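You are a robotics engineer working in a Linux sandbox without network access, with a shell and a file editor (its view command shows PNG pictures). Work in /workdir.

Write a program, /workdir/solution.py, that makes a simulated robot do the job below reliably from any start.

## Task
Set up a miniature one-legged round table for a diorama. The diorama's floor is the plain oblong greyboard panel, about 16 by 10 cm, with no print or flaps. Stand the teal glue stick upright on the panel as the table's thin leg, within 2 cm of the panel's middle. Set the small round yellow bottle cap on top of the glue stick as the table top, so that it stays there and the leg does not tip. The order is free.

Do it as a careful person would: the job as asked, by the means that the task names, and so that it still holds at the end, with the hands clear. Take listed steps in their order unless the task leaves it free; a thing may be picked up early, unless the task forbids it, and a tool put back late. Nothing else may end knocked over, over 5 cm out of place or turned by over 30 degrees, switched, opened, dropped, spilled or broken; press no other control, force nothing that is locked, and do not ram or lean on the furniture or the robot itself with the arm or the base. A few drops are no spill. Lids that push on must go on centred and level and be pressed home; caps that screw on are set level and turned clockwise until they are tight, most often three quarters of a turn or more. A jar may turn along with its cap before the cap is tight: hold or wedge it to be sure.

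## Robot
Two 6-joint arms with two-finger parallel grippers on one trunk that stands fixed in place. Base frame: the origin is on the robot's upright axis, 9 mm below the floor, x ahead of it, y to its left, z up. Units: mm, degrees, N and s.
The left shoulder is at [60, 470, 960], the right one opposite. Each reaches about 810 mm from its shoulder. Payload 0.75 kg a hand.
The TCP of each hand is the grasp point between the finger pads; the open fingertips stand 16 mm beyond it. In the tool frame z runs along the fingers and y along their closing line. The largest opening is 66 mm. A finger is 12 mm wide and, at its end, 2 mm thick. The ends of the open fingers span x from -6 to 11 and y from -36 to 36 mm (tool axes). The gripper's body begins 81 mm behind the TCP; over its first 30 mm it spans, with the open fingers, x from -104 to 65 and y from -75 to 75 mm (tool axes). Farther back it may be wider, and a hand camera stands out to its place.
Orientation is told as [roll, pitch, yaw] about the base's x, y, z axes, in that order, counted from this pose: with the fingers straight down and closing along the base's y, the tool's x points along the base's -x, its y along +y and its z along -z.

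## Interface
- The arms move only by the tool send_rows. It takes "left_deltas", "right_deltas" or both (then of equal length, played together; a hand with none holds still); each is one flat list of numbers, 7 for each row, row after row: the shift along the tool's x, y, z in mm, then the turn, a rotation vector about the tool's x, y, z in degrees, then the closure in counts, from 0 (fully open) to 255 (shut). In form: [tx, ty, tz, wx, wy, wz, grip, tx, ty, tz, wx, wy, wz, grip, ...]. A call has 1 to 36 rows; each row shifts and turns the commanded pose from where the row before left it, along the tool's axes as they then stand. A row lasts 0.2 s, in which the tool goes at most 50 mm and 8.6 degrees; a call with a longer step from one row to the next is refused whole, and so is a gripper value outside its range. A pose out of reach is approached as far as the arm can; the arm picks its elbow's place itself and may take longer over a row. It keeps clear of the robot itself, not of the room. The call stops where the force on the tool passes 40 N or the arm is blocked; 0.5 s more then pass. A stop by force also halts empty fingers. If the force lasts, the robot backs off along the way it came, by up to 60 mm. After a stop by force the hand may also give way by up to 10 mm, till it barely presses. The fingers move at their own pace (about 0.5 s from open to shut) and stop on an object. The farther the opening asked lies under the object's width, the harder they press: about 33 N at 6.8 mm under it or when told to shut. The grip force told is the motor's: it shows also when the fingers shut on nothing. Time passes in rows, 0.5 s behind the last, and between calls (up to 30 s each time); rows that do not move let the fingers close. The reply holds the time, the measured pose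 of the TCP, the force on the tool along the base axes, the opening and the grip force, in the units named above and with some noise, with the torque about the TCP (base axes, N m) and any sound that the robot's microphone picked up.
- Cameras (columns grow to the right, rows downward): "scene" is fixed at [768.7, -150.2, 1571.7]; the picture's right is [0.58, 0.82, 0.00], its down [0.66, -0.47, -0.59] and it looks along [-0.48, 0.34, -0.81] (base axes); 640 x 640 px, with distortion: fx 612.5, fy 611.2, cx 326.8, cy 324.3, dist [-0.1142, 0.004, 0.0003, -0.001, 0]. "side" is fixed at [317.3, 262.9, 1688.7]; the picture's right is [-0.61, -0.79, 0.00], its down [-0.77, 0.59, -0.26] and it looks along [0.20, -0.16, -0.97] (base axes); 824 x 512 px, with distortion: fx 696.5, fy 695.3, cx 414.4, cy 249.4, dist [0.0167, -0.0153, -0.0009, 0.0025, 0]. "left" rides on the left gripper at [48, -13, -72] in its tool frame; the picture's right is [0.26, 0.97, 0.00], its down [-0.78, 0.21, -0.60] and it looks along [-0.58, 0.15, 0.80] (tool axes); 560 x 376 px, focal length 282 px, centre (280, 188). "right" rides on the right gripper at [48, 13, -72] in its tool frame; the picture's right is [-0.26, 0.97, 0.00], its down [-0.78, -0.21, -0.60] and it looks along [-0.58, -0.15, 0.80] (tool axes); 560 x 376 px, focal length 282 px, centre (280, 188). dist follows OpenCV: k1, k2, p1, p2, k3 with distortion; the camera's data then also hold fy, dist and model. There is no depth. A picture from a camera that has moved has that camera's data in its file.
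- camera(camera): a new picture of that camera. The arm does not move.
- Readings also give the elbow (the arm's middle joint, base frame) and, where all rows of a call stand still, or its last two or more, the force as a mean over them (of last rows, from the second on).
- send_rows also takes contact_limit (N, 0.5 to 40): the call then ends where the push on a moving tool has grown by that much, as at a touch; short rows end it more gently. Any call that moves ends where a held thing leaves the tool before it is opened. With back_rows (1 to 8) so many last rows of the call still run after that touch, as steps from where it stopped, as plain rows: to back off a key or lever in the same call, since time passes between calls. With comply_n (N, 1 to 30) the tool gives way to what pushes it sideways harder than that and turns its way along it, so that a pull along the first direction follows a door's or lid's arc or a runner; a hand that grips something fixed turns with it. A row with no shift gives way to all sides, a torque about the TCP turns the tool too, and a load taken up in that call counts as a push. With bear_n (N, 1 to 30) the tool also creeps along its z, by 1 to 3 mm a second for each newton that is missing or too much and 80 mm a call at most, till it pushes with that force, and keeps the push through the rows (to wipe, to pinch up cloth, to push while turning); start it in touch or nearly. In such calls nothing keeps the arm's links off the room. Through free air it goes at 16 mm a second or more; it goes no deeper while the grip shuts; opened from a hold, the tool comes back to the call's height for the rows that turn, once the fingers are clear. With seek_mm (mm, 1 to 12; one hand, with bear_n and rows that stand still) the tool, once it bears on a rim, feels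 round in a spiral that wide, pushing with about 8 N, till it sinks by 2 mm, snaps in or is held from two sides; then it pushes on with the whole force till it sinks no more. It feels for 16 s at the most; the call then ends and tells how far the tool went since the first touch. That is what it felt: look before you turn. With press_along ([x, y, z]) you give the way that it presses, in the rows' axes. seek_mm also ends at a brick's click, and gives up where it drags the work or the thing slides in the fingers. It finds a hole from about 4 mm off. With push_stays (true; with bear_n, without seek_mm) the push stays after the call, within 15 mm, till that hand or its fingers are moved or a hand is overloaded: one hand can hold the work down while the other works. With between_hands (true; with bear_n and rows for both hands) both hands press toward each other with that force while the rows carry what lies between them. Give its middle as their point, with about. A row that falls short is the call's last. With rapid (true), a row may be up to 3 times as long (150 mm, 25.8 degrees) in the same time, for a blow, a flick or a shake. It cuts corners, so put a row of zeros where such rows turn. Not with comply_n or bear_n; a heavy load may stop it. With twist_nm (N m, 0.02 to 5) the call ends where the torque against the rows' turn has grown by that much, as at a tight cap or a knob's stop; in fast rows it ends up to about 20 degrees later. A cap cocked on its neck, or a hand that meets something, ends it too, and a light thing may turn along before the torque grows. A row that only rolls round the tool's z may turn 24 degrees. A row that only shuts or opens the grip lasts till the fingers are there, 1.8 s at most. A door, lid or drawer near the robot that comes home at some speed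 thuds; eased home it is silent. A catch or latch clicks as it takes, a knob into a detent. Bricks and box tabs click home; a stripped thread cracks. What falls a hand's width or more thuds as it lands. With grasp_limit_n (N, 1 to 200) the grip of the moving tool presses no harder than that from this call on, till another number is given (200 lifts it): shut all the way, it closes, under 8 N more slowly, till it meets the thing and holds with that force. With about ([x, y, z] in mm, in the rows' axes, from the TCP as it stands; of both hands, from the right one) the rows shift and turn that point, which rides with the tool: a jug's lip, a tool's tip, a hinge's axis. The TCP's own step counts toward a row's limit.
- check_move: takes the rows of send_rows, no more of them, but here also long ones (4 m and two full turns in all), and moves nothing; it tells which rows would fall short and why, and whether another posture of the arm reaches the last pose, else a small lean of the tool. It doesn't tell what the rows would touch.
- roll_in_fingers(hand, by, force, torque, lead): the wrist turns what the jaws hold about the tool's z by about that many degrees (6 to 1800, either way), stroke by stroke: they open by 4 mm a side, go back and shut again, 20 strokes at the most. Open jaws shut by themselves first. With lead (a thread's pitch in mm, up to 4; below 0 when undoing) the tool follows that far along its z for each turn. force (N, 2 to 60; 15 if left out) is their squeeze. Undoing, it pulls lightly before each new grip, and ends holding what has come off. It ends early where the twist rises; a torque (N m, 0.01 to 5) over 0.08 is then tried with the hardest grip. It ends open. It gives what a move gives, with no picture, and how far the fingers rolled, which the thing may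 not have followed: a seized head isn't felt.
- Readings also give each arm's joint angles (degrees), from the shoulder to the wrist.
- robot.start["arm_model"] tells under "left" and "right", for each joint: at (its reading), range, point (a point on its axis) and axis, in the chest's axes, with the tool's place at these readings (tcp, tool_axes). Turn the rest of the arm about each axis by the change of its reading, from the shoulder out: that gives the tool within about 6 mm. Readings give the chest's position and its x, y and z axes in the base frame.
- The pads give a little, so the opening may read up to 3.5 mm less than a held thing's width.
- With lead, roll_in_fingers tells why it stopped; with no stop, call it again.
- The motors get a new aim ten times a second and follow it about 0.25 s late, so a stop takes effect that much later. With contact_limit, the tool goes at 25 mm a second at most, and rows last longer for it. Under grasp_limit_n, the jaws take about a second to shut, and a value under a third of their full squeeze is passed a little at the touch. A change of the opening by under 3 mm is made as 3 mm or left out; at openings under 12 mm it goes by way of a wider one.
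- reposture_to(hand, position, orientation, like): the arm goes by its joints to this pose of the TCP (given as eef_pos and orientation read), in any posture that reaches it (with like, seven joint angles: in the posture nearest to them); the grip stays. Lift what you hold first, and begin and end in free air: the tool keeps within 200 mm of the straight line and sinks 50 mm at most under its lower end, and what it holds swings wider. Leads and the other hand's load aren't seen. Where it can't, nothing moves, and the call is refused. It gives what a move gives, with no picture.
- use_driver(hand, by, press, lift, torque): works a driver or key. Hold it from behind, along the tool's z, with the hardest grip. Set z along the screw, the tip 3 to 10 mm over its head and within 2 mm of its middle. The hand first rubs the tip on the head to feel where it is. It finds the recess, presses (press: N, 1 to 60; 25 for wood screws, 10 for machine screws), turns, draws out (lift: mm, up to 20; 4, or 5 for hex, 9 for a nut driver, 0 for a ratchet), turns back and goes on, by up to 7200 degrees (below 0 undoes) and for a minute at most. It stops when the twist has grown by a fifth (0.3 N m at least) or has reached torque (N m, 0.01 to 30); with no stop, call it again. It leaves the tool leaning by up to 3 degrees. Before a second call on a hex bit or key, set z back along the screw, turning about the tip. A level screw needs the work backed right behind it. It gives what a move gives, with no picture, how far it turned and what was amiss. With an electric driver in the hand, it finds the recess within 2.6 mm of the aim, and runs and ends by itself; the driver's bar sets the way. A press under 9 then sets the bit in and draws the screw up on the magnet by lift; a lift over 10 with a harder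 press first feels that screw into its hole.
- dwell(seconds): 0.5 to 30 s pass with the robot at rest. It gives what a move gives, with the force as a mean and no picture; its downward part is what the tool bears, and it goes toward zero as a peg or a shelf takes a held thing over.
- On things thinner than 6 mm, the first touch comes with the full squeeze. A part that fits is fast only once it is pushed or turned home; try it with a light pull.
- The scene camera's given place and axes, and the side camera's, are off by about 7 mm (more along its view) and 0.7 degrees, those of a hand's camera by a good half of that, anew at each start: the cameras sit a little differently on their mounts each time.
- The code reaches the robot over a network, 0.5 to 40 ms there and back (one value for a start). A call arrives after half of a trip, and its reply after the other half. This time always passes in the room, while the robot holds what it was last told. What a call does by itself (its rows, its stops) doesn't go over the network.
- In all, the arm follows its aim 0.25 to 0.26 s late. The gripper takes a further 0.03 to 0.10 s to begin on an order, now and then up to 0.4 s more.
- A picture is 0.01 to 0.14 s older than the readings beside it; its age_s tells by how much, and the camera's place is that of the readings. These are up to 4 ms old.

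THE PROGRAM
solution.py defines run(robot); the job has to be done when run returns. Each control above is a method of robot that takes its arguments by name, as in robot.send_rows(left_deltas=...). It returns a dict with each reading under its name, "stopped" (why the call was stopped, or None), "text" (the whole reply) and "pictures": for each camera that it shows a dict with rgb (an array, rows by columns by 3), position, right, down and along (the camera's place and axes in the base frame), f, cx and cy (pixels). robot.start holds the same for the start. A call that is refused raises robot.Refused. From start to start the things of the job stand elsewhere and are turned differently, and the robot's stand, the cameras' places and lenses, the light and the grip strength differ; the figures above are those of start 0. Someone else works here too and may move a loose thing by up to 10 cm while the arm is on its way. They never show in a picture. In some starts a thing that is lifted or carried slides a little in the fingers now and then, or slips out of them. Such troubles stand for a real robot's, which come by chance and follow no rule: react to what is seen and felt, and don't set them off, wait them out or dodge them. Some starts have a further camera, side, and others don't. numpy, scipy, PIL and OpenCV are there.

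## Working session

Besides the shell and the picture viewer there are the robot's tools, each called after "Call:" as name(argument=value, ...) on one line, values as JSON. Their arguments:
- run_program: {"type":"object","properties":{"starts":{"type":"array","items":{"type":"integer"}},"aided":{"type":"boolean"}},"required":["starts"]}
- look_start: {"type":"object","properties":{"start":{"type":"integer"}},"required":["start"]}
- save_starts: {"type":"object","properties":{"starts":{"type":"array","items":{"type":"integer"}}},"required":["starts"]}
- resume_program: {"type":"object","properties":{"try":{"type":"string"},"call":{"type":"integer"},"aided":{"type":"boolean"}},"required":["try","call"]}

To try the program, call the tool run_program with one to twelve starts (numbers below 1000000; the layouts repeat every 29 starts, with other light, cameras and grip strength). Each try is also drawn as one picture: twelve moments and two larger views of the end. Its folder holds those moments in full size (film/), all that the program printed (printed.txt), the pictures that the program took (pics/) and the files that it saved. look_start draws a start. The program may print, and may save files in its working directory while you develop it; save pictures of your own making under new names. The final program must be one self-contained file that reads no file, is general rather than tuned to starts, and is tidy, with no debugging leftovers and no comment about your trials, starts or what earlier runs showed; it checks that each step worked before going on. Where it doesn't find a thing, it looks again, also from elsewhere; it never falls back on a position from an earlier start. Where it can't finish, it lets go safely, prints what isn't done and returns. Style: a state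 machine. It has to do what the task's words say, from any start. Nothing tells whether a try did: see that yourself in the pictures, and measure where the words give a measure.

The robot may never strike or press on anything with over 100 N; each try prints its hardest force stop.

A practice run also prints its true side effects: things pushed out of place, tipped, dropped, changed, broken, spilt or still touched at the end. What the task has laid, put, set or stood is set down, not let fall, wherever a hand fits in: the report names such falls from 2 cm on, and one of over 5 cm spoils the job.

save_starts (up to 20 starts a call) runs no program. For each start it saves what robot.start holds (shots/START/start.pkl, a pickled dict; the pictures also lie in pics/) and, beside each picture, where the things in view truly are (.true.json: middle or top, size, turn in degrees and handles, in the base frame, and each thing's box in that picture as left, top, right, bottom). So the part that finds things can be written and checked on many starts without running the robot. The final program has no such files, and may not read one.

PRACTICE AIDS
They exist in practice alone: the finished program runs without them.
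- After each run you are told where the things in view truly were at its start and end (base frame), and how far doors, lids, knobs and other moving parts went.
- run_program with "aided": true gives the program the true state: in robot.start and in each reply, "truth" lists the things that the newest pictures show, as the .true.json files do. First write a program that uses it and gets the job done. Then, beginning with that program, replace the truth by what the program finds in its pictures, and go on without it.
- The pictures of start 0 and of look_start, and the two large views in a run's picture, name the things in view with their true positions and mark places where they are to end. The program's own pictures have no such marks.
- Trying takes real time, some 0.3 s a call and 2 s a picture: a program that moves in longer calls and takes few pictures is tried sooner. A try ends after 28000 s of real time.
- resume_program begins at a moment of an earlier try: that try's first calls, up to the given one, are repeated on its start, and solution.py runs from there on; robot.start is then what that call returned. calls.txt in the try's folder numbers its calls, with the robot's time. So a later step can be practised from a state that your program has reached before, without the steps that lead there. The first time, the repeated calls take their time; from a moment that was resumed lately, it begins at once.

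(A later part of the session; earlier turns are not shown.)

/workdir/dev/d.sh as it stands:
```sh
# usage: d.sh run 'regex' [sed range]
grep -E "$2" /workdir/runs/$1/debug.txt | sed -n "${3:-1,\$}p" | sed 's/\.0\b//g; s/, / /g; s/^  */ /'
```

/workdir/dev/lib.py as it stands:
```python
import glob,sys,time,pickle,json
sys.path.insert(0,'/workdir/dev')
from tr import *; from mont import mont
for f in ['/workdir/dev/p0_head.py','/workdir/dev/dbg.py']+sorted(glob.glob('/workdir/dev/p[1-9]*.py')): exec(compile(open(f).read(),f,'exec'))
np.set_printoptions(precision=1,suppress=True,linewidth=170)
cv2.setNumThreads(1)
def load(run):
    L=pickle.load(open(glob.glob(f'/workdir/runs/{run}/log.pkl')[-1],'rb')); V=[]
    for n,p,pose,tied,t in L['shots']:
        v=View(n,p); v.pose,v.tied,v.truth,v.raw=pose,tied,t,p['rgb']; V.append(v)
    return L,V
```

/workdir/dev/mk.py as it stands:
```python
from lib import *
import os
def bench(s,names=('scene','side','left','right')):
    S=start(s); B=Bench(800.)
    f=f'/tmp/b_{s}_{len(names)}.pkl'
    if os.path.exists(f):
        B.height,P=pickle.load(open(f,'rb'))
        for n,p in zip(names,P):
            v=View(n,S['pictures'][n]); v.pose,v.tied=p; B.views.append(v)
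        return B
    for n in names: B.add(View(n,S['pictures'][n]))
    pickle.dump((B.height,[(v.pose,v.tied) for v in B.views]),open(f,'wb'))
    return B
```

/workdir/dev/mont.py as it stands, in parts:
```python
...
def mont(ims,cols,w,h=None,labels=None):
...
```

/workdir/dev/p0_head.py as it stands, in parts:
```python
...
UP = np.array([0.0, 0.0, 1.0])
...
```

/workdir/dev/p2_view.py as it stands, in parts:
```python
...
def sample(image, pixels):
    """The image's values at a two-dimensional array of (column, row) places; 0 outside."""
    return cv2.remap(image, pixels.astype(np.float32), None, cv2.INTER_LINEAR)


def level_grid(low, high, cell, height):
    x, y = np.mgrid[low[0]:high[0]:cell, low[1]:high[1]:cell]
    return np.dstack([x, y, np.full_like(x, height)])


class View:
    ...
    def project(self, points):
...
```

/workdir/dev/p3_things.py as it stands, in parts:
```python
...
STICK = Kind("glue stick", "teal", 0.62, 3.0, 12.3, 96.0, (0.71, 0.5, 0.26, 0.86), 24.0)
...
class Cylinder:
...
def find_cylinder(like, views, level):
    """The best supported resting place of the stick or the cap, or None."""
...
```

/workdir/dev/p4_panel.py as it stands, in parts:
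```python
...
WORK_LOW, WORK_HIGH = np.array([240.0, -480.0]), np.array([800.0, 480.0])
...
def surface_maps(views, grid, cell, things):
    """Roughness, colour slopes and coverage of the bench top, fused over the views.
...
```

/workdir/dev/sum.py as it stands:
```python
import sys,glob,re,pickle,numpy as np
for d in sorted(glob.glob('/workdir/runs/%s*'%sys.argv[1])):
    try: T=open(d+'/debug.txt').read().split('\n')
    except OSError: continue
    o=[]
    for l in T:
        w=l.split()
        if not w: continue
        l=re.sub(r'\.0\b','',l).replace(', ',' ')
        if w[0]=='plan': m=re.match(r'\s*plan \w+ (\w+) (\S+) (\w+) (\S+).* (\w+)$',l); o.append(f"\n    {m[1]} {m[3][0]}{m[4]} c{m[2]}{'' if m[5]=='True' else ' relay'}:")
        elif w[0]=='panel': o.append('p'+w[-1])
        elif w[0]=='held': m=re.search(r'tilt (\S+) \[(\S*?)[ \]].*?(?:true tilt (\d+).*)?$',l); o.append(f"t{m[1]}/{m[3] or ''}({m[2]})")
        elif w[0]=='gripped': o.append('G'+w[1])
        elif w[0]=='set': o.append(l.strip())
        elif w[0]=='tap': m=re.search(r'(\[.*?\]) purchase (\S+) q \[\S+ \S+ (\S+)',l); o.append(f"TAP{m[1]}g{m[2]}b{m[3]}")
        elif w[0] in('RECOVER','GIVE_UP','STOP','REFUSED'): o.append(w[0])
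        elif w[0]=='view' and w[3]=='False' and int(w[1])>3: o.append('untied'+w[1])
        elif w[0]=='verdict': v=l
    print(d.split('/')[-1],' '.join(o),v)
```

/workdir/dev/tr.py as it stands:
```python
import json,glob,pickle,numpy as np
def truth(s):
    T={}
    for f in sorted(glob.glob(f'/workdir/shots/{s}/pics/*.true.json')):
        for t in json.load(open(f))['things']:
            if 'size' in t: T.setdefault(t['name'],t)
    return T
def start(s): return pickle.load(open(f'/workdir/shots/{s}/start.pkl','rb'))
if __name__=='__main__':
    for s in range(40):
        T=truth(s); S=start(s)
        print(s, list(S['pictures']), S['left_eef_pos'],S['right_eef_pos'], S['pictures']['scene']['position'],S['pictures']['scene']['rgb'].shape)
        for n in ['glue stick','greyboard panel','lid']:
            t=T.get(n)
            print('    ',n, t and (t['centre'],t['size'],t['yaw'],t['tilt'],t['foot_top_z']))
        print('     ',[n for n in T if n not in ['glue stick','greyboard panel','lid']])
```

Call:
run_program(starts=[147,151,152,154,155,156,158,159,160,161,162,163])

```text
start 147: the program ran to its end; ended at 131 s after 87 calls; force stops 0; side effects: none; picture: runs/024_start147/film.png
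truly, at the start (base frame, mm): glue stick middle [473.0, 64.0, 853.0], turned -87.0 degrees; greyboard panel middle [485.0, -80.0, 807.0], turned 47.0 degrees; lid middle [554.0, -273.0, 812.0], turned 84.0 degrees; grey cord middle [550.0, -388.0, 808.0]; lot stamp middle [661.0, 168.0, 843.0], turned 174.0 degrees; water bottle middle [666.0, 268.0, 912.0], turned 45.0 degrees; blank wall middle [690.0, -175.0, 806.0], turned to 0.0 degrees (shut 0.0, open 90.0); blank wall middle [740.0, -253.0, 806.0], turned to 0.0 degrees (shut 0.0, open 90.0); greyboard blank middle [754.0, -189.0, 806.0], turned 78.0 degrees; tape dispenser middle [767.0, -367.0, 853.0], turned 0.0 degrees
truly, at the end (base frame, mm): glue stick middle [488.0, -82.0, 855.0], turned -57.0 degrees; greyboard panel middle [485.0, -80.0, 807.0], turned 47.0 degrees; lid middle [487.0, -82.0, 900.0], turned 94.0 degrees; grey cord middle [550.0, -388.0, 808.0]; water bottle middle [666.0, 268.0, 912.0], turned 45.0 degrees
truly, parts that move: blank wall turns from 0 (shut) to 90 (open) degrees: 0 at the start, 0 to 0 on the way, 0 at the end; blank wall turns from 0 (shut) to 90 (open) degrees: 0 at the start, 0 to 0 on the way, 0 at the end; blank wall turns from 0 (shut) to 90 (open) degrees: 0 at the start, 0 to 0 on the way, 0 at the end; tape roll turns from 0 (shut) to 360 (open) degrees: 0 at the start, 0 to 0 on the way, 0 at the end; blank wall turns from 0 (shut) to 90 (open) degrees: 0 at the start, 0 to 0 on the way, 0 at the end; blank wall turns from 0 (shut) to 90 (open) degrees: 0 at the start, 0 to 0 on the way, 0 at the end; blank wall turns from 0 (shut) to 90 (open) degrees: 0 at the start, 0 to 0 on the way, 0 at the end; blank wall turns from 0 (shut) to 90 (open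) degrees: 0 at the start, 0 to 0 on the way, 0 at the end
Done: the stick stands 0 mm from the panel's middle with the cap on top.

start 151: the program ran to its end; ended at 135 s after 99 calls; force stops 0; side effects: none; picture: runs/024_start151/film.png
truly, at the start (base frame, mm): glue stick middle [389.0, 298.0, 846.0], turned -80.0 degrees; greyboard panel middle [504.0, 157.0, 802.0], turned 147.0 degrees; lid middle [504.0, -56.0, 808.0], turned 89.0 degrees; blank wall middle [627.0, -106.0, 802.0], turned to 0.0 degrees (shut 0.0, open 90.0); water bottle middle [429.0, 473.0, 908.0], turned 36.0 degrees; blank wall middle [701.0, -49.0, 802.0], turned to 0.0 degrees (shut 0.0, open 90.0); greyboard blank middle [693.0, -115.0, 802.0], turned 83.0 degrees; tape roll middle [725.0, 96.0, 873.0], turned to 0.0 degrees (shut 0.0, open 360.0); blank wall middle [684.0, -180.0, 802.0], turned to 0.0 degrees (shut 0.0, open 90.0)
truly, at the end (base frame, mm): glue stick middle [505.0, 156.0, 848.0], turned -90.0 degrees; greyboard panel middle [504.0, 157.0, 802.0], turned 147.0 degrees; lid middle [504.0, 155.0, 890.0], turned 129.0 degrees; water bottle middle [429.0, 473.0, 908.0], turned 36.0 degrees; lot stamp middle [573.0, 393.0, 839.0], turned 179.0 degrees; grey cord middle [566.0, -389.0, 803.0]; long lilac cover middle [507.0, -624.0, 877.0], turned 131.0 degrees; long lilac cover middle [507.0, -620.0, 865.0], turned 131.0 degrees; long lilac cover middle [507.0, -616.0, 855.0], turned 131.0 degrees
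truly, parts that move: blank wall turns from 0 (shut) to 90 (open) degrees: 0 at the start, 0 to 0 on the way, 0 at the end; blank wall turns from 0 (shut) to 90 (open) degrees: 0 at the start, 0 to 0 on the way, 0 at the end; tape roll turns from 0 (shut) to 360 (open) degrees: 0 at the start, 0 to 0 on the way, 0 at the end; blank wall turns from 0 (shut) to 90 (open) degrees: 0 at the start, 0 to 0 on the way, 0 at the end; blank wall turns from 0 (shut) to 90 (open) degrees: 0 at the start, 0 to 0 on the way, 0 at the end; blank wall turns from 0 (shut) to 90 (open) degrees: 0 at the start, 0 to 0 on the way, 0 at the end; blank wall turns from 0 (shut) to 90 (open) degrees: 0 at the start, 0 to 0 on the way, 0 at the end; blank wall turns from 0 (shut) to 90 (open) degrees: 0 at the start, 0 to 0 on the way, 0 at the end
Done: the stick stands 1 mm from the panel's middle with the cap on top.

start 152: the program ran to its end; ended at 239 s after 164 calls; force stops 0; side effects: none; picture: runs/024_start152/film.png
truly, at the start (base frame, mm): glue stick middle [546.0, 243.0, 811.0], turned -99.0 degrees; greyboard panel middle [462.0, 69.0, 799.0], turned 178.0 degrees; lid middle [569.0, -48.0, 805.0], turned 92.0 degrees; water bottle middle [583.0, 484.0, 905.0], turned -5.0 degrees; lot stamp middle [617.0, 404.0, 836.0], turned -178.0 degrees; blank wall middle [693.0, -34.0, 799.0], turned to 0.0 degrees (shut 0.0, open 90.0); grey cord middle [610.0, -338.0, 800.0]
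truly, at the end (base frame, mm): glue stick middle [462.0, 71.0, 851.0], turned -171.0 degrees; greyboard panel middle [462.0, 69.0, 799.0], turned 178.0 degrees; lid middle [462.0, 71.0, 898.0], turned 113.0 degrees
truly, parts that move: blank wall turns from 0 (shut) to 90 (open) degrees: 0 at the start, 0 to 0 on the way, 0 at the end; blank wall turns from 0 (shut) to 90 (open) degrees: 0 at the start, 0 to 0 on the way, 0 at the end; blank wall turns from 0 (shut) to 90 (open) degrees: 0 at the start, 0 to 0 on the way, 0 at the end; blank wall turns from 0 (shut) to 90 (open) degrees: 0 at the start, 0 to 0 on the way, 0 at the end; blank wall turns from 0 (shut) to 90 (open) degrees: 0 at the start, 0 to 0 on the way, 0 at the end; tape roll turns from 0 (shut) to 360 (open) degrees: 0 at the start, 0 to 0 on the way, 0 at the end; blank wall turns from 0 (shut) to 90 (open) degrees: 0 at the start, 0 to 0 on the way, 0 at the end; blank wall turns from 0 (shut) to 90 (open) degrees: 0 at the start, 0 to 0 on the way, 0 at the end
Setback in CARRY: the left arm was stopped (stopped in row 11 (left hand): the held thing left the tool; the commanded pose is now the measured one)
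Done: the stick stands 1 mm from the panel's middle with the cap on top.

start 154: the program ran to its end; ended at 139 s after 89 calls; force stops 0; side effects: none; picture: runs/024_start154/film.png
truly, at the start (base frame, mm): glue stick middle [483.0, 226.0, 810.0], turned -177.0 degrees; greyboard panel middle [437.0, 56.0, 798.0], turned -21.0 degrees; lid middle [518.0, -107.0, 804.0], turned 85.0 degrees; blank wall middle [638.0, -154.0, 798.0], turned to 0.0 degrees (shut 0.0, open 90.0); water bottle middle [472.0, 456.0, 904.0], turned 168.0 degrees; greyboard blank middle [703.0, -167.0, 798.0], turned 79.0 degrees; lot stamp middle [620.0, 335.0, 835.0], turned 175.0 degrees; blank wall middle [716.0, -102.0, 798.0], turned to 0.0 degrees (shut 0.0, open 90.0); blank wall middle [690.0, -232.0, 798.0], turned to 0.0 degrees (shut 0.0, open 90.0); grey cord middle [499.0, -442.0, 799.0]; tape roll middle [751.0, 41.0, 869.0], turned to 0.0 degrees (shut 0.0, open 360.0)
truly, at the end (base frame, mm): glue stick middle [438.0, 56.0, 851.0], turned 109.0 degrees; greyboard panel middle [437.0, 56.0, 798.0], turned -21.0 degrees; lid middle [439.0, 56.0, 899.0], turned 135.0 degrees; water bottle middle [472.0, 456.0, 904.0], turned 168.0 degrees; grey cord middle [499.0, -442.0, 799.0]; lot stamp middle [620.0, 335.0, 835.0], turned 175.0 degrees; long lilac cover middle [489.0, -698.0, 978.0], turned 127.0 degrees
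truly, parts that move: blank wall turns from 0 (shut) to 90 (open) degrees: 0 at the start, 0 to 0 on the way, 0 at the end; blank wall turns from 0 (shut) to 90 (open) degrees: 0 at the start, 0 to 0 on the way, 0 at the end; blank wall turns from 0 (shut) to 90 (open) degrees: 0 at the start, 0 to 0 on the way, 0 at the end; tape roll turns from 0 (shut) to 360 (open) degrees: 0 at the start, 0 to 0 on the way, 0 at the end; blank wall turns from 0 (shut) to 90 (open) degrees: 0 at the start, 0 to 0 on the way, 0 at the end; blank wall turns from 0 (shut) to 90 (open) degrees: 0 at the start, 0 to 0 on the way, 0 at the end; blank wall turns from 0 (shut) to 90 (open) degrees: 0 at the start, 0 to 0 on the way, 0 at the end; blank wall turns from 0 (shut) to 90 (open) degrees: 0 at the start, 0 to 0 on the way, 0 at the end
Done: the stick stands 1 mm from the panel's middle with the cap on top.

start 155: the program ran to its end; ended at 138 s after 87 calls; force stops 0; side effects: none; picture: runs/024_start155/film.png
truly, at the start (base frame, mm): glue stick middle [522.0, 229.0, 804.0], turned -135.0 degrees; greyboard panel middle [428.0, 183.0, 793.0], turned 2.0 degrees; lid middle [495.0, 0.0, 799.0], turned 86.0 degrees; blank wall middle [612.0, -109.0, 793.0], turned to 0.0 degrees (shut 0.0, open 90.0); water bottle middle [487.0, 487.0, 899.0], turned 143.0 degrees; greyboard blank middle [677.0, -121.0, 793.0], turned 80.0 degrees; blank wall middle [665.0, -186.0, 793.0], turned to 0.0 degrees (shut 0.0, open 90.0); blank wall middle [689.0, -56.0, 793.0], turned to 0.0 degrees (shut 0.0, open 90.0); grey cord middle [498.0, -404.0, 794.0]; lot stamp middle [590.0, 444.0, 830.0], turned 176.0 degrees; tape roll middle [721.0, 87.0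, 865.0], turned to 0.0 degrees (shut 0.0, open 360.0); blank wall middle [742.0, -133.0, 793.0], turned to 0.0 degrees (shut 0.0, open 90.0); tape dispenser middle [694.0, -299.0, 839.0], turned 2.0 degrees; blank wall middle [675.0, 321.0, 793.0], turned to 0.0 degrees (shut 0.0, open 90.0); blank wall middle [677.0, 321.0, 795.0], turned to 0.0 degrees (shut 0.0, open 90.0); blank wall middle [678.0, 326.0, 796.0], turned to 0.0 degrees (shut 0.0, open 90.0)
truly, at the end (base frame, mm): glue stick middle [430.0, 184.0, 846.0], turned 129.0 degrees; greyboard panel middle [428.0, 183.0, 793.0], turned 2.0 degrees; lid middle [429.0, 185.0, 895.0], turned 155.0 degrees; water bottle middle [487.0, 487.0, 899.0], turned 143.0 degrees; grey cord middle [498.0, -404.0, 794.0]; long lilac cover middle [462.0, -612.0, 846.0], turned 128.0 degrees; long lilac cover middle [462.0, -615.0, 849.0], turned 128.0 degrees; long lilac cover middle [463.0, -610.0, 842.0], turned 128.0 degrees; long lilac cover middle [463.0, -610.0, 837.0], turned 128.0 degrees; lot stamp middle [590.0, 444.0, 830.0], turned 176.0 degrees; long lilac cover middle [463.0, -606.0, 832.0], turned 128.0 degrees; long lilac cover middle [464.0, -608.0, 834.0], turned 128.0 degrees; long lilac cover middle [464.0, -606.0, 830.0], turned 128.0 degrees; long lilac cover middle [463.0, -605.0, 827.0], turned 127.0 degrees; long lilac cover middle [463.0, -605.0, 825.0], turned 127.0 degrees; long lilac cover middle [465.0, -605.0, 822.0], turned 128.0 degrees
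truly, parts that move: blank wall turns from 0 (shut) to 90 (open) degrees: 0 at the start, 0 to 0 on the way, 0 at the end; blank wall turns from 0 (shut) to 90 (open) degrees: 0 at the start, 0 to 0 on the way, 0 at the end; blank wall turns from 0 (shut) to 90 (open) degrees: 0 at the start, 0 to 0 on the way, 0 at the end; tape roll turns from 0 (shut) to 360 (open) degrees: 0 at the start, 0 to 0 on the way, 0 at the end; blank wall turns from 0 (shut) to 90 (open) degrees: 0 at the start, 0 to 0 on the way, 0 at the end; blank wall turns from 0 (shut) to 90 (open) degrees: 0 at the start, 0 to 0 on the way, 0 at the end; blank wall turns from 0 (shut) to 90 (open) degrees: 0 at the start, 0 to 0 on the way, 0 at the end; blank wall turns from 0 (shut) to 90 (open) degrees: 0 at the start, 0 to 0 on the way, 0 at the end
Done: the stick stands 1 mm from the panel's middle with the cap on top.

start 156: the program ran to its end; ended at 147 s after 106 calls; force stops 0; side effects: none; picture: runs/024_start156/film.png
truly, at the start (base frame, mm): glue stick middle [459.0, 221.0, 857.0], turned -7.0 degrees; greyboard panel middle [523.0, 22.0, 810.0], turned 178.0 degrees; lid middle [566.0, -95.0, 815.0], turned 88.0 degrees; lot stamp middle [639.0, 353.0, 846.0], turned 178.0 degrees; water bottle middle [519.0, 598.0, 915.0], turned -138.0 degrees; blank wall middle [732.0, 308.0, 809.0], turned to 0.0 degrees (shut 0.0, open 90.0); blank wall middle [733.0, 308.0, 811.0], turned to 0.0 degrees (shut 0.0, open 90.0); blank wall middle [734.0, 313.0, 812.0], turned to 0.0 degrees (shut 0.0, open 90.0); blank wall middle [735.0, 314.0, 814.0], turned to 0.0 degrees (shut 0.0, open 90.0); tape roll middle [789.0, 77.0, 881.0], turned to 0.0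 degrees (shut 0.0, open 360.0); greyboard blank middle [801.0, 321.0, 814.0], turned 96.0 degrees; blank wall middle [806.0, 253.0, 812.0], turned to 0.0 degrees (shut 0.0, open 90.0); blank wall middle [805.0, 250.0, 809.0], turned to 0.0 degrees (shut 0.0, open 90.0); blank wall middle [808.0, 256.0, 814.0], turned to 0.0 degrees (shut 0.0, open 90.0)
truly, at the end (base frame, mm): glue stick middle [526.0, 23.0, 859.0], turned -87.0 degrees; greyboard panel middle [523.0, 22.0, 810.0], turned 178.0 degrees; lid middle [525.0, 22.0, 904.0], turned 77.0 degrees; grey cord middle [556.0, -389.0, 811.0]; water bottle middle [519.0, 598.0, 915.0], turned -138.0 degrees
truly, parts that move: blank wall turns from 0 (shut) to 90 (open) degrees: 0 at the start, 0 to 0 on the way, 0 at the end; blank wall turns from 0 (shut) to 90 (open) degrees: 0 at the start, 0 to 0 on the way, 0 at the end; blank wall turns from 0 (shut) to 90 (open) degrees: 0 at the start, 0 to 0 on the way, 0 at the end; blank wall turns from 0 (shut) to 90 (open) degrees: 0 at the start, 0 to 0 on the way, 0 at the end; tape roll turns from 0 (shut) to 360 (open) degrees: 0 at the start, 0 to 0 on the way, 0 at the end; blank wall turns from 0 (shut) to 90 (open) degrees: 0 at the start, 0 to 0 on the way, 0 at the end; blank wall turns from 0 (shut) to 90 (open) degrees: 0 at the start, 0 to 0 on the way, 0 at the end; blank wall turns from 0 (shut) to 90 (open) degrees: 0 at the start, 0 to 0 on the way, 0 at the end
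Done: the stick stands 2 mm from the panel's middle with the cap on top.

start 158: the program ran to its end; ended at 266 s after 150 calls; force stops 0; side effects: none; picture: runs/024_start158/film.png
truly, at the start (base frame, mm): glue stick middle [614.0, 320.0, 843.0], turned -69.0 degrees; greyboard panel middle [513.0, 116.0, 798.0], turned -153.0 degrees; lid middle [569.0, -19.0, 804.0], turned 93.0 degrees; water bottle middle [425.0, 594.0, 904.0], turned 167.0 degrees; blank wall middle [697.0, -80.0, 798.0], turned to 0.0 degrees (shut 0.0, open 90.0)
truly, at the end (base frame, mm): glue stick middle [513.0, 116.0, 845.0], turned -98.0 degrees; greyboard panel middle [513.0, 116.0, 798.0], turned -153.0 degrees; lid middle [512.0, 116.0, 887.0], turned 143.0 degrees; water bottle middle [425.0, 594.0, 904.0], turned 167.0 degrees; lot stamp middle [604.0, 434.0, 835.0], turned -177.0 degrees
truly, parts that move: blank wall turns from 0 (shut) to 90 (open) degrees: 0 at the start, 0 to 0 on the way, 0 at the end; blank wall turns from 0 (shut) to 90 (open) degrees: 0 at the start, 0 to 0 on the way, 0 at the end; blank wall turns from 0 (shut) to 90 (open) degrees: 0 at the start, 0 to 0 on the way, 0 at the end; blank wall turns from 0 (shut) to 90 (open) degrees: 0 at the start, 0 to 0 on the way, 0 at the end; blank wall turns from 0 (shut) to 90 (open) degrees: 0 at the start, 0 to 0 on the way, 0 at the end; blank wall turns from 0 (shut) to 90 (open) degrees: 0 at the start, 0 to 0 on the way, 0 at the end; blank wall turns from 0 (shut) to 90 (open) degrees: 0 at the start, 0 to 0 on the way, 0 at the end; blank wall turns from 0 (shut) to 90 (open) degrees: 0 at the start, 0 to 0 on the way, 0 at the end
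Done: the stick stands 1 mm from the panel's middle with the cap on top.

start 159: the program ran to its end; ended at 154 s after 115 calls; force stops 0; side effects: none; picture: runs/024_start159/film.png
truly, at the start (base frame, mm): glue stick middle [445.0, 305.0, 853.0], turned -148.0 degrees; greyboard panel middle [452.0, 167.0, 808.0], turned -113.0 degrees; lid middle [543.0, -21.0, 813.0], turned 93.0 degrees; lot stamp middle [582.0, 431.0, 844.0], turned -177.0 degrees; blank wall middle [682.0, 368.0, 812.0], turned to 0.0 degrees (shut 0.0, open 90.0); blank wall middle [681.0, 367.0, 811.0], turned to 0.0 degrees (shut 0.0, open 90.0); blank wall middle [681.0, 362.0, 809.0], turned to 0.0 degrees (shut 0.0, open 90.0); blank wall middle [679.0, 362.0, 808.0], turned to 0.0 degrees (shut 0.0, open 90.0); water bottle middle [546.0, 695.0, 913.0], turned 110.0 degrees; blank wall middle [670.0, -73.0, 808.0], turned to 0.0 degrees (shut 0.0, open 90.0); blank wall middle [731.0, 441.0, 809.0], turned to -0.0 degrees (shut 0.0, open 90.0); blank wall middle [735.0, 445.0, 812.0], turned to -0.0 degrees (shut 0.0, open 90.0); blank wall middle [735.0, 443.0, 811.0], turned to -0.0 degrees (shut 0.0, open 90.0); greyboard blank middle [747.0, 380.0, 812.0], turned 100.0 degrees; greyboard blank middle [746.0, 378.0, 811.0], turned 100.0 degrees; grey card tray middle [705.0, 572.0, 824.0], turned 103.0 degrees
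truly, at the end (base frame, mm): glue stick middle [452.0, 168.0, 855.0], turned -158.0 degrees; greyboard panel middle [452.0, 167.0, 808.0], turned -113.0 degrees; lid middle [452.0, 168.0, 897.0], turned 82.0 degrees
truly, parts that move: blank wall turns from 0 (shut) to 90 (open) degrees: 0 at the start, 0 to 0 on the way, 0 at the end; blank wall turns from 0 (shut) to 90 (open) degrees: 0 at the start, 0 to 0 on the way, 0 at the end; blank wall turns from 0 (shut) to 90 (open) degrees: 0 at the start, 0 to 0 on the way, 0 at the end; blank wall turns from 0 (shut) to 90 (open) degrees: 0 at the start, 0 to 0 on the way, 0 at the end; blank wall turns from 0 (shut) to 90 (open) degrees: 0 at the start, 0 to 0 on the way, 0 at the end; blank wall turns from 0 (shut) to 90 (open) degrees: -0 at the start, -0 to -0 on the way, -0 at the end; blank wall turns from 0 (shut) to 90 (open) degrees: -0 at the start, -0 to -0 on the way, -0 at the end; blank wall turns from 0 (shut) to 90 (open) degrees: -0 at the start, -0 to -0 on the way, -0 at the end
Done: the stick stands 0 mm from the panel's middle with the cap on top.

start 160: the program ran to its end; ended at 141 s after 99 calls; force stops 0; side effects: none; picture: runs/024_start160/film.png
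truly, at the start (base frame, mm): glue stick middle [416.0, 327.0, 849.0], turned 46.0 degrees; greyboard panel middle [480.0, 197.0, 802.0], turned -19.0 degrees; lid middle [518.0, -2.0, 808.0], turned 97.0 degrees; water bottle middle [367.0, 584.0, 908.0], turned -144.0 degrees; lot stamp middle [525.0, 452.0, 839.0], turned -173.0 degrees; blank wall middle [645.0, -17.0, 802.0], turned to 0.0 degrees (shut 0.0, open 90.0)
truly, at the end (base frame, mm): glue stick middle [480.0, 197.0, 851.0], turned 36.0 degrees; greyboard panel middle [480.0, 197.0, 802.0], turned -19.0 degrees; lid middle [480.0, 198.0, 895.0], turned 167.0 degrees; water bottle middle [367.0, 584.0, 908.0], turned -144.0 degrees; lot stamp middle [525.0, 452.0, 839.0], turned -173.0 degrees; grey cord middle [579.0, -301.0, 803.0]; long lilac cover middle [611.0, -579.0, 980.0], turned 139.0 degrees; long lilac cover middle [606.0, -570.0, 954.0], turned 139.0 degrees; long lilac cover middle [606.0, -575.0, 961.0], turned 140.0 degrees; long lilac cover middle [608.0, -575.0, 963.0], turned 139.0 degrees; long lilac cover middle [611.0, -578.0, 975.0], turned 139.0 degrees; long lilac cover middle [610.0, -577.0, 970.0], turned 139.0 degrees; long lilac cover middle [605.0, -569.0, 946.0], turned 139.0 degrees; long lilac cover middle [606.0, -570.0, 949.0], turned 139.0 degrees; long lilac cover middle [612.0, -580.0, 978.0], turned 139.0 degrees; long lilac cover middle [603.0, -566.0, 937.0], turned 139.0 degrees
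truly, parts that move: blank wall turns from 0 (shut) to 90 (open) degrees: 0 at the start, 0 to 0 on the way, 0 at the end; blank wall turns from 0 (shut) to 90 (open) degrees: 0 at the start, 0 to 0 on the way, 0 at the end; blank wall turns from 0 (shut) to 90 (open) degrees: 0 at the start, 0 to 0 on the way, 0 at the end; blank wall turns from 0 (shut) to 90 (open) degrees: 0 at the start, 0 to 0 on the way, 0 at the end; blank wall turns from 0 (shut) to 90 (open) degrees: 0 at the start, 0 to 0 on the way, 0 at the end; blank wall turns from 0 (shut) to 90 (open) degrees: 0 at the start, 0 to 0 on the way, 0 at the end; blank wall turns from 0 (shut) to 90 (open) degrees: 0 at the start, 0 to 0 on the way, 0 at the end; blank wall turns from 0 (shut) to 90 (open) degrees: 0 at the start, 0 to 0 on the way, 0 at the end
Done: the stick stands 1 mm from the panel's middle with the cap on top.

start 161: the program ran to its end; ended at 133 s after 91 calls; force stops 0; side effects: none; picture: runs/024_start161/film.png
truly, at the start (base frame, mm): glue stick middle [512.0, 201.0, 843.0], turned 30.0 degrees; greyboard panel middle [569.0, 1.0, 793.0], turned 63.0 degrees; lid middle [569.0, -177.0, 799.0], turned 96.0 degrees; lot stamp middle [586.0, 277.0, 830.0], turned -174.0 degrees; water bottle middle [568.0, 471.0, 899.0], turned -48.0 degrees; tape roll middle [751.0, 213.0, 864.0], turned to 0.0 degrees (shut 0.0, open 360.0)
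truly, at the end (base frame, mm): glue stick middle [569.0, 0.0, 845.0], turned -39.0 degrees; greyboard panel middle [569.0, 1.0, 793.0], turned 63.0 degrees; lid middle [569.0, 0.0, 892.0], turned 166.0 degrees; water bottle middle [568.0, 471.0, 899.0], turned -48.0 degrees; lot stamp middle [586.0, 277.0, 830.0], turned -174.0 degrees; long lilac cover middle [631.0, -560.0, 971.0], turned 138.0 degrees; long lilac cover middle [626.0, -557.0, 952.0], turned 138.0 degrees; long lilac cover middle [627.0, -552.0, 944.0], turned 138.0 degrees; long lilac cover middle [628.0, -556.0, 954.0], turned 138.0 degrees; long lilac cover middle [631.0, -560.0, 966.0], turned 138.0 degrees; long lilac cover middle [630.0, -559.0, 961.0], turned 138.0 degrees; long lilac cover middle [632.0, -561.0, 968.0], turned 137.0 degrees; long lilac cover middle [634.0, -562.0, 973.0], turned 138.0 degrees; long lilac cover middle [626.0, -552.0, 940.0], turned 138.0 degrees; long lilac cover middle [626.0, -551.0, 937.0], turned 138.0 degrees; long lilac cover middle [627.0, -557.0, 949.0], turned 138.0 degrees
truly, parts that move: tape roll turns from 0 (shut) to 360 (open) degrees: 0 at the start, 0 to 0 on the way, 0 at the end; blank wall turns from 0 (shut) to 90 (open) degrees: 0 at the start, 0 to 0 on the way, 0 at the end; blank wall turns from 0 (shut) to 90 (open) degrees: 0 at the start, 0 to 0 on the way, 0 at the end; blank wall turns from 0 (shut) to 90 (open) degrees: 0 at the start, 0 to 0 on the way, 0 at the end; blank wall turns from 0 (shut) to 90 (open) degrees: 0 at the start, 0 to 0 on the way, 0 at the end; blank wall turns from 0 (shut) to 90 (open) degrees: 0 at the start, 0 to 0 on the way, 0 at the end; blank wall turns from 0 (shut) to 90 (open) degrees: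 0 at the start, 0 to 0 on the way, 0 at the end; blank wall turns from 0 (shut) to 90 (open) degrees: 0 at the start, 0 to 0 on the way, 0 at the end
Done: the stick stands 2 mm from the panel's middle with the cap on top.

start 162: the program ran to its end; ended at 387 s after 304 calls; force stops 0; side effects: none; picture: runs/024_start162/film.png
truly, at the start (base frame, mm): glue stick middle [580.0, 198.0, 845.0], turned -108.0 degrees; greyboard panel middle [544.0, 79.0, 796.0], turned 91.0 degrees; lid middle [576.0, -54.0, 801.0], turned 93.0 degrees
truly, at the end (base frame, mm): glue stick middle [542.0, 83.0, 847.0], turned -128.0 degrees; greyboard panel middle [544.0, 79.0, 796.0], turned 91.0 degrees; lid middle [542.0, 83.0, 894.0], turned 80.0 degrees; grey cord middle [574.0, -321.0, 797.0]; lot stamp middle [609.0, 399.0, 832.0], turned -177.0 degrees
truly, parts that move: tape roll turns from 0 (shut) to 360 (open) degrees: 0 at the start, 0 to 0 on the way, 0 at the end; blank wall turns from 0 (shut) to 90 (open) degrees: 0 at the start, 0 to 0 on the way, 0 at the end; blank wall turns from 0 (shut) to 90 (open) degrees: 0 at the start, 0 to 0 on the way, 0 at the end; blank wall turns from 0 (shut) to 90 (open) degrees: 0 at the start, 0 to 0 on the way, 0 at the end; blank wall turns from 0 (shut) to 90 (open) degrees: 0 at the start, 0 to 0 on the way, 0 at the end; blank wall turns from 0 (shut) to 90 (open) degrees: 0 at the start, 0 to 0 on the way, 0 at the end; blank wall turns from 0 (shut) to 90 (open) degrees: 0 at the start, 0 to 0 on the way, 0 at the end; blank wall turns from 0 (shut) to 90 (open) degrees: 0 at the start, 0 to 0 on the way, 0 at the end
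Done: the stick stands 1 mm from the panel's middle with the cap on top.

start 163: the program ran to its end; ended at 161 s after 116 calls; force stops 0; side effects: none; picture: runs/024_start163/film.png
truly, at the start (base frame, mm): glue stick middle [526.0, 61.0, 839.0], turned 117.0 degrees; greyboard panel middle [567.0, -76.0, 794.0], turned 164.0 degrees; lid middle [554.0, -175.0, 800.0], turned 84.0 degrees; lot stamp middle [665.0, 265.0, 831.0], turned 174.0 degrees
truly, at the end (base frame, mm): glue stick middle [566.0, -74.0, 841.0], turned 120.0 degrees; greyboard panel middle [567.0, -76.0, 794.0], turned 164.0 degrees; lid middle [565.0, -74.0, 883.0], turned 68.0 degrees; grey cord middle [567.0, -436.0, 795.0]
truly, parts that move: blank wall turns from 0 (shut) to 90 (open) degrees: 0 at the start, 0 to 0 on the way, 0 at the end; tape roll turns from 0 (shut) to 360 (open) degrees: 0 at the start, 0 to 0 on the way, 0 at the end; blank wall turns from 0 (shut) to 90 (open) degrees: 0 at the start, 0 to 0 on the way, 0 at the end; blank wall turns from 0 (shut) to 90 (open) degrees: 0 at the start, 0 to 0 on the way, 0 at the end; blank wall turns from 0 (shut) to 90 (open) degrees: 0 at the start, 0 to 0 on the way, 0 at the end; blank wall turns from 0 (shut) to 90 (open) degrees: 0 at the start, 0 to 0 on the way, 0 at the end; blank wall turns from 0 (shut) to 90 (open) degrees: 0 at the start, 0 to 0 on the way, 0 at the end; blank wall turns from 0 (shut) to 90 (open) degrees: 0 at the start, 0 to 0 on the way, 0 at the end
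Done: the stick stands 1 mm from the panel's middle with the cap on top.
```

```bash
cd /workdir && export OMP_NUM_THREADS=1; sort -k3 -n /tmp/mem.log | head -2; python dev/sum.py 024; for d in runs/024_*; do grep -E '^[A-Z_]+ [0-9]+ s' $d/debug.txt | tail -1; done | tr '\n' ';'
```

```text
11:54:18 MemAvailable: 1812812 kB
11:54:28 MemAvailable: 1827536 kB
024_start147 p0.77 
    stick r-45@0.71 c1.6: G24.1 t0.5/(0.6) p-0.04 t0.2/(0.6) set [1.2 -0 0.2] p0.70 
    cap r22.5@0.5 c1.3: G30.8 t0.7/(0.7) t0.9/(0.7) TAP[-1 -0.6 -6.9]g10.7b57 t1.6/(0.7) p0.52   verdict 0.5 [-0.5 0 -4.4] 1.4
024_start151 p0.67 
    stick l7.5@0.71 c0.1: G23.4 t0.2/(0.7) p0.37 t0.2/(0.7) set [0.6 -0.2 -0.3] p0.61 
    cap l37.5@0.5 c4.4: G30.7 t0.7/(0.6) t0.8/(0.6) TAP[-0.4 -0.4 -6]g9.9b83 t1.5/(0.6) p0.49   verdict 1 [-0.4 -0.3 -4.1] 1.3
024_start152 p0.49 
    stick l-60@0.71 c2.4: G24.5 STOP RECOVER p0.89 
    stick l-82.5@0.26 c12.6 relay: p0.87 
    stick l-60@0.71 c3.7: G24.2 t2.4/(0.4) p0.19 t0.3/(0.5) set [-0.3 0.9 -2.8] p0.21 
    cap r37.5@0.5 c4.6: G31.0 t0.4/(0.7) t1.7/(0.7) TAP[-1.1 0.1 -6.3]g8.7b46 t3/(0.8) p0.07 p0.01   verdict 0.9 [-0.1 0.2 -3.9] 0.7
024_start154 p0.82 
    stick l-60@0.71 c3.3: G23.8 t1.6/(0.6) p0.67 t0.5/(0.7) set [-0.7 -0.5 -1.1] p0.48 
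    cap r-30@0.5 c3.1: G30.7 t0.1/(0.7) t0.5/(0.8) TAP[-0 -1.2 -6.7]g10.7b44 t1.3/(0.8) p0.49   verdict 1.3 [0.2 -0.1 -4.8] 1.3
024_start155 p0.92 
    stick l-60@0.71 c3.1: G22.6 t0.5/(0.9) p0.18 t0.7/(0.9) set [-0.9 -0 -1.8] p0.58 
    cap l-30@0.5 c1.9: G30.7 t0.9/(0.7) t0.4/(0.7) TAP[-1.5 0.9 -4.9]g8.4b71 t1.9/(0.7) p0.53   verdict 1.2 [-1.1 0.5 -5.2] 2.5
024_start156 p1.00 
    stick l-37.5@0.71 c1.1: G24.6 t0.5/(0.5) p0.51 t0.2/(0.5) set [1.1 -1.2 0.8] p0.88 
    cap r37.5@0.5 c5: G30.6 t1.3/(0.4) t0.5/(0.4) TAP[0.2 -0.2 -4.3]g10.9b38 t1.2/(0.2) p0.66   verdict 2 [-0.6 -0 -4.5] 2.4
024_start158 p1.05 
    stick l15@0.71 c0.3: G24.0 t0.3/(0.7) p0.71 t0.3/(0.8) set [0.2 -0.4 0] p0.79 
    cap r37.5@0.5 c9.4 relay: p0.82 
    cap r37.5@0.5 c9.4 relay: p0.74 
    cap r37.5@0.5 c9.3 relay: p0.84 
    cap r37.5@0.5 c9.3 relay: G30.7 t0.4/(0.7) t0.3/(0.5) set [0.9 -0 1] p0.70 
    cap l22.5@0.5 c1.7: G31.0 t1.2/(0.6) t0.4/(0.7) TAP[-0.1 -0.1 -4.3]g10.2b61 t1.3/(0.7) p0.60   verdict 1.2 [-0.2 -0.4 -4.6] 1.3
024_start159 p0.78 
    stick l0@0.71 c0: G22.9 t0.2/(0.7) p0.06 t0.2/(0.7) set [0.1 -0.5 0.9] p0.34 
    cap l37.5@0.5 c4.6: G31.0 t0.1/(0.6) t0.3/(0.6) TAP[-0.1 -0.1 -4.7]g8.9b96 t0.9/(0.7) p0.20 p0.17   verdict 0.4 [0.1 0.3 -4.2] 1.4
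024_start160 p1.07 
    stick l7.5@0.71 c0: G23.3 t0.2/(0.7) p0.52 t0.1/(0.7) set [0 0.1 0.5] p0.95 
    cap l-30@0.5 c2.6: G30.6 t0.8/(0.8) t0.8/(0.8) TAP[-1 1.1 -6.8]g9.3b70 t2/(0.8) p0.74   verdict 0.8 [-0.3 0.7 -3.7] 1.9
024_start161 p1.01 
    stick l-45@0.71 c2: G25.4 t0.6/(0.6) p0.54 t0.4/(0.6) set [0.3 -0.9 0.4] p0.54 
    cap r45@0.5 c5.9: G30.8 t0.9/(0.7) t0.2/(0.6) TAP[-0.8 -0.3 -4.5]g9.1b43 t0.6/(0.7) p0.50   verdict 2.1 [0.1 0.5 -3.7] 1.7
024_start162 p0.75 
    stick l-37.5@0.71 c1.2: G25.5 t0.3/(0.5) p0.72 t0.4/(0.5) set [-0.2 -0.1 0.9] p0.43 
    cap r-30@0.5 c8.6 relay: p0.50 
    cap r-30@0.5 c8.5 relay: p0.49 
    cap r-30@0.5 c8.6 relay: p0.54 
    cap r-30@0.5 c8.6 relay: G30.8 t0.3/(0.7) t0.1/(0.7) set [0.3 -1.3 0.3] p0.41 
    cap l-30@0.5 c2.1: G30.8 t0.1/(0.8) t0.1/(0.8) TAP[0.5 -0.3 -0.7]g8.4b54 t0.6/(0.8) t0.2/(0.8) TAP[0.1 -0.5 -0.6]g8.1b54 t0.5/(0.8) t0.2/(0.8) TAP[1 -0.8 -0.5]g8.2b53 t0.4/(0.8) t0.2/(0.8) TAP[0.4 1.8 -0.1]g8.1b54 t0.6/(0.8) t0.5/(0.8) TAP[-0.2 -1.3 -0.1]g8.4b53 t0.7/(0.8) t0.2/(0.8) TAP[1.1 -0.7 -0.2]g8.5b53 t0.2/(0.8) t0.3/(0.8) TAP[0.6 0.5 -0.2]g8.1b52 t0.8/(0.8) p0.29   verdict 1.1 [-0.1 0.8 -4.2] 1
024_start163 p0.75 
    stick r-45@0.71 c3: G25.2 t0.4/(0.4) p-0.05 t0.3/(0.3) p0.21 t0.4/(0.4) set [0.5 0.1 1.6] p0.39 
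    cap r-30@0.5 c2.4: G31.1 t0.4/(0.8) t0.1/(0.8) TAP[0.6 0.6 -0.1]g10.9b49 t0.4/(0.8) t0.1/(0.8) TAP[0.4 -0.6 -5.1]g10.8b49 t0.8/(0.8) p0.39   verdict 0.8 [-0.4 0.9 -4.6] 2
DECIDE 42 s 253 MB;DECIDE 47 s 261 MB;DECIDE 71 s 288 MB;DECIDE 41 s 253 MB;DECIDE 42 s 253 MB;DECIDE 43 s 255 MB;DECIDE 104 s 304 MB;DECIDE 51 s 276 MB;DECIDE 43 s 274 MB;DECIDE 41 s 253 MB;DECIDE 117 s 322 MB;DECIDE 50 s 264 MB;
```

```bash
cd /workdir && export OMP_NUM_THREADS=1 && sh dev/d.sh 024_start152 'panel|^LOOK|view .* (left|right)' | cut -c1-110 | grep -B3 panel | grep -v '^--' | tail -40; cat dev/pan.py dev/pan5.py dev/pancache.py dev/show.py; sh dev/d.sh 024_start162 'tap|seated|  stick ' | tail -24 | cut -c1-190
```

```text
LOOK 4 s 219 MB
 view 5 left True [(4 354 381) (3 360 392) (1 228 245)] 798.6 [-2 -1.1 1.8 2.2 -2.9 -0.9]
 view 6 right True [(3 363 432) (2 217 243) (0 175 184)] 797.5 [3.2 1.3 -0.1 -2.8 0.3 2.2]
 panel [450.9 72.4] -1 [160 92] true None merit 0.49
LOOK 11 s 219 MB
 view 12 left True [(7 380 415) (11 363 401) (5 351 358)] 798.1 [-2 -1.1 1.8 2.3 -3 -0.9]
 view 13 right True [(7 324 401) (6 321 334) (2 201 252) (0 190 213)] 797.8 [3.4 0.8 0.2 -2.7 -0.1 2.1]
 panel [457.9 72.7] -2 [160 92] true None merit 0.89
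LOOK 22 s 228 MB
 view 16 left True [(0 355 379) (14 370 428) (1 404 432)] 797.7 [-1.8 -1.5 3.3 2 -4.3 -0.9]
 view 17 right True [(3 360 460) (2 249 300) (13 249 321) (0 117 128)] 797.2 [1.3 1.6 -0.9 -1.8 1.2 0.4]
 panel [457.6 71.9] 179 [160 92] true None merit 0.87
 view 21 left True [(20 61 73) (19 52 62) (4 22 25) (3 26 34)] 797.5 [-1.2 -1.3 3.1 3.1 -4 -1.4]
 view 22 left True [(0 57 59) (3 56 62) (2 77 78)] 797.5 [-1.1 -2 5 0.9 -4.6 2.7]
 view 24 right True [(13 433 443) (3 344 412) (17 256 315) (0 180 196)] 797.5 [3.4 0.9 0.2 -2.8 0.1 2.1]
 panel [460.8 72] 175 [156 92] true None merit 0.19
LOOK 42 s 247 MB
 view 28 left True [(12 445 463) (18 389 404) (27 383 408)] 797.5 [-2.1 -1.1 2 2.3 -3.1 -0.9]
 view 29 right True [(24 466 480) (7 340 413) (17 253 314) (0 192 207)] 797.5 [3.3 0.9 0.2 -2.7 0.1 2.1]
 panel [458 72] 0 [160 92] true None merit 0.21
LOOK 59 s 248 MB
 view 44 left True [(28 567 583) (30 409 429) (27 391 412)] 797.5 [-2 -1.2 2.1 2.2 -3.1 -0.9]
 view 45 right True [(29 423 440) (7 316 386) (17 255 292) (0 182 196)] 797.5 [3.3 1.1 -0 -2.7 0 2.1]
 panel [459 71.7] 178 [160 92] true None merit 0.07
LOOK 64 s 265 MB
 view 48 left True [(15 366 395) (16 520 553) (3 370 403)] 797.5 [-1.8 -1.5 3.4 2 -4.3 -0.9]
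 view 49 right True [(17 507 539) (3 349 445) (2 258 304) (0 111 121)] 797.5 [1.2 1.6 -0.8 -1.8 1.1 0.4]
 panel [461 71.6] 178 [156 92] true None merit 0.01
# python pan.py PART(0/1) [noside] : true-place merit / best other merit for recorded view sets
from mk import *
import lib
def cyl(t,kind,dz):
    c=np.array(t['centre'])+dz; ax=UP if t['tilt']<45 else heading(t['yaw'])
    return Cylinder(kind,c,ax,t['size'][0]/2+3,t['size'][2]+4)
def sets(part):
    runs=[f.split('/')[3] for f in sorted(glob.glob('/workdir/runs/*/log.pkl')) if f.split('/')[3][:3] in ('008',) or f.split('/')[3][:3]>='019']
    for r in runs[part::2]:
        L=pickle.load(open(f'/workdir/runs/{r}/log.pkl','rb')); S=L['shots']; h=L['height']; seen={}
        for i,(n,p,pose,tied,t) in enumerate(S):
            if n!='side' or i<7: continue
            tag=t.get('tag','SURVEY').replace('LOOK','SURVEY') if isinstance(t,dict) else 'SURVEY'
            seen[tag]=seen.get(tag,0)+1
            if seen[tag]>{'SURVEY':2 if r[:3]!='008' else 1,'ALIGN':2 if r[:3]=='021' else 1}.get(tag,0): continue
            V=[]
            for n,p,pose,tied,_ in S[i-3:i+1]:
                v=View(n,p); v.pose=pose
                if tied and not(n=='side' and len(sys.argv)>2): V.append(v)
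            T=t['truth'] if r[:3]!='008' else truth(int(r.split('start')[1])%29)
            if not T.get('greyboard panel'): continue
            dz=UP*(h+1-T['greyboard panel']['centre'][2])
            st=cyl(T['glue stick'],STICK,dz)
            st=find_cylinder(replace(st,radius=12.3,height=96.),V,h) if tag=='SURVEY' else st
            yield r[9:]+tag[0],V,h,T['greyboard panel'],[st] if st else []
for name,V,h,T,things in (sets(int(sys.argv[1])) if __name__=="__main__" else []):
    grid=level_grid(WORK_LOW,WORK_HIGH,2.,h+1); maps=np.float32(surface_maps(V,grid,2.,things))
    d=np.linalg.norm((grid-T['centre'])[...,:2],axis=2)
    a=max((best_oblong(maps,np.float32(10*(d<12)),2.,T['yaw']+y) for y in (-1,0,1)),key=lambda r:r[0])
    b=max((best_oblong(maps,np.float32(10*(d>16)),2.,y) for y in range(0,180,3)),key=lambda r:r[0])
    print(f"{name} {a[0]-10:.2f}/{b[0]-10:.2f}@{(b[2]+WORK_LOW-T['centre'][:2]).round().astype(int).tolist()}".replace(', ',','),end=' | ',flush=True)
from lib import *
import lib
E=[]
for name,m,m2,T in pickle.load(open(f'/tmp/maps{sys.argv[1]}.pkl','rb')):
    lib.surface_maps=lambda *a:m2
    p=find_panel([],800,[],None,-9); E.append('%s %s %d %s %s'%(name,(p.middle-T['centre'])[:2].round().astype(int),(p.yaw-T['yaw']+90)%180-90,(p.half*2).astype(int),lib.LINES[-1].split()[-1]))
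print(' | '.join(E))
from pan import *
out=[]
for name,V,h,T,things in sets(int(sys.argv[1])):
    grid=level_grid(WORK_LOW,WORK_HIGH,2.,h+1)
    out.append((name,np.float16(surface_maps(V,grid,2.,things)),np.float16(surface_maps([v for v in V if v.name!='side'],grid,2.,things)),T))
pickle.dump(out,open(f'/tmp/maps{sys.argv[1]}.pkl','wb'))
from lib import *
def draw(v,bodies=(),crop=None,scale=1):
    im=cv2.resize(v.raw[...,::-1].copy(),None,fx=scale,fy=scale,interpolation=cv2.INTER_CUBIC)
    for c,col in (('teal',(0,0,255)),('yellow',(255,0,255))):
        for p in v.outlines[c]: cv2.circle(im,np.intp((p+.5)*scale),0 if scale<3 else 1,col,-1)
    for b in bodies:
        ring=ROUND@across(b.axis)*b.radius
        for part in {0,b.kind.colour_from,1}:
            cv2.polylines(im,[np.int32((v.project(b.at(part)+ring)+.5)*scale)],True,(0,255,0),1)
    if crop is not None:
        c=np.intp(v.project(np.array(crop[0],float))*scale); r=crop[1]*scale
        im=cv2.getRectSubPix(im,(2*r,2*r),tuple(map(float,c)))
    return im
def body(v,n):
    t=v.truth['truth'][n]; return t and np.array(t['centre'])
if __name__=='__main__':
    L,V=load(sys.argv[1]); idx=list(map(int,sys.argv[2:]))
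    print([(i,v.name,v.truth['tag'][:3]) for i,v in enumerate(V) if not v.fixed and v.truth['tag']!='SURVEY'])
    cv2.imwrite('/workdir/v/a.png',mont([draw(V[i]) for i in idx],3,560,376,[f"{i} {V[i].name} {V[i].truth['tag']}" for i in idx]))
 stick [542.5 80.2 848] tilt 0 d 25.8 h 100.7 sup [1 1 1 0.7] 
 stick [542.6 79.9 849.8] tilt 0 d 25.8 h 100.3 sup [0.6 1 1 0.6]
 stick [542.5 79.9 849.8] tilt 0 d 25.8 h 100.3 sup [0.6 0 0.7 0.8 0] cap-stick [-0.4 1 65.7] true None
 tap [0.5 -0.3 -0.7] purchase 8.4 q [-42 49 54 14 51 153]
 seated [0.4 -0.2 -0.5] 0.6 true None
 stick [542.5 79.9 849.8] tilt 0 d 25.9 h 100.3 sup [0.6 0 0.7 0.8 -0.1] cap-stick [-0.5 0.7 64.3] true None
 tap [0.1 -0.5 -0.6] purchase 8.1 q [-42 49 54 14 52 153]
 seated [-0.1 -0.5 -0.3] 0.5 true None
 stick [542.5 79.9 849.8] tilt 0 d 25.9 h 100.3 sup [0.6 0 0.6 0.8 -0.1] cap-stick [-0.1 0.3 63.1] true None
 tap [1 -0.8 -0.5] purchase 8.2 q [-42 50 53 14 52 153]
 seated [1 -0.9 -0.4] 0.4 true None
 stick [542.5 79.8 849.7] tilt 0 d 25.9 h 100.2 sup [0.6 0 0.4 0.8 0] cap-stick [-0.4 -1.5 63.1] true None
 tap [0.4 1.8 -0.1] purchase 8.1 q [-42 49 54 14 52 153]
 seated [0.5 1.8 0] 0.6 true None
 stick [542.5 79.9 849.7] tilt 0 d 25.9 h 100.2 sup [0.6 0 0.7 0.8 0] cap-stick [-1.4 0.1 64.3] true None
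 tap [-0.2 -1.3 -0.1] purchase 8.4 q [-42 50 53 14 52 153]
 seated [-0.1 -1.2 -0] 0.7 true None
 stick [542.5 79.9 849.7] tilt 0 d 25.9 h 100.3 sup [0.6 0 0.7 0.8 0] cap-stick [-0.1 -1.3 64.6] true None
 tap [1.1 -0.7 -0.2] purchase 8.5 q [-42 50 53 14 52 153]
 seated [1.3 -0.4 -0.3] 0.2 true None
 stick [542.5 79.9 849.7] tilt 0 d 26 h 100.2 sup [0.6 0 0.6 0.8 -0.2] cap-stick [0.5 1.1 62.8] true None
 tap [0.6 0.5 -0.2] purchase 8.1 q [-42 50 52 14 53 153]
 seated [0.5 0.4 -0] 0.8 true None
 stick [542.2 79.2 849.6] tilt 0 d 25.9 h 100.1 sup [0.4 0.4 0.2 0] 
```

```bash
cd /workdir/dev && export OMP_NUM_THREADS=1 && cat > pv.py <<'E'
from lib import *
L,V=load(sys.argv[1]); h=L['height']; c=np.array(eval(sys.argv[2]),float); W=[V[int(i)] for i in sys.argv[3:]]
st=find_cylinder(Cylinder(STICK,np.zeros(3),UP,STICK.radius,STICK.height),W,h)
g=level_grid(c-130,c+130,0.8,h+1)
ims=[np.uint8(((sample(v.rgb/v.white,v.project(g))-0.5)*380).clip(0,255))[...,::-1].copy() for v in W]
grid=level_grid(WORK_LOW,WORK_HIGH,2.,h+1); m=surface_maps(W,grid,2.,[st] if st else [])
i,j=np.intp((c-130-WORK_LOW)/2); m=m[i:i+130,j:j+130]
for a in (np.dstack([m[...,0]/0.015*255,m[...,0]/0.015*255,255-m[...,7]*255+m[...,0]/0.015*255]),m[...,1:4]*127+128,m[...,4:7]*127+128): ims.append(cv2.resize(np.uint8(a.clip(0,255)),(325,325),interpolation=0))
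cv2.imwrite('../v/a.png',mont(ims,4,325,325,[v.name for v in W]+['rough','sx','sy']))
E
python pv.py 024_start152 '[460,72]' 43 44 45 46
```

```text
(no output)
```

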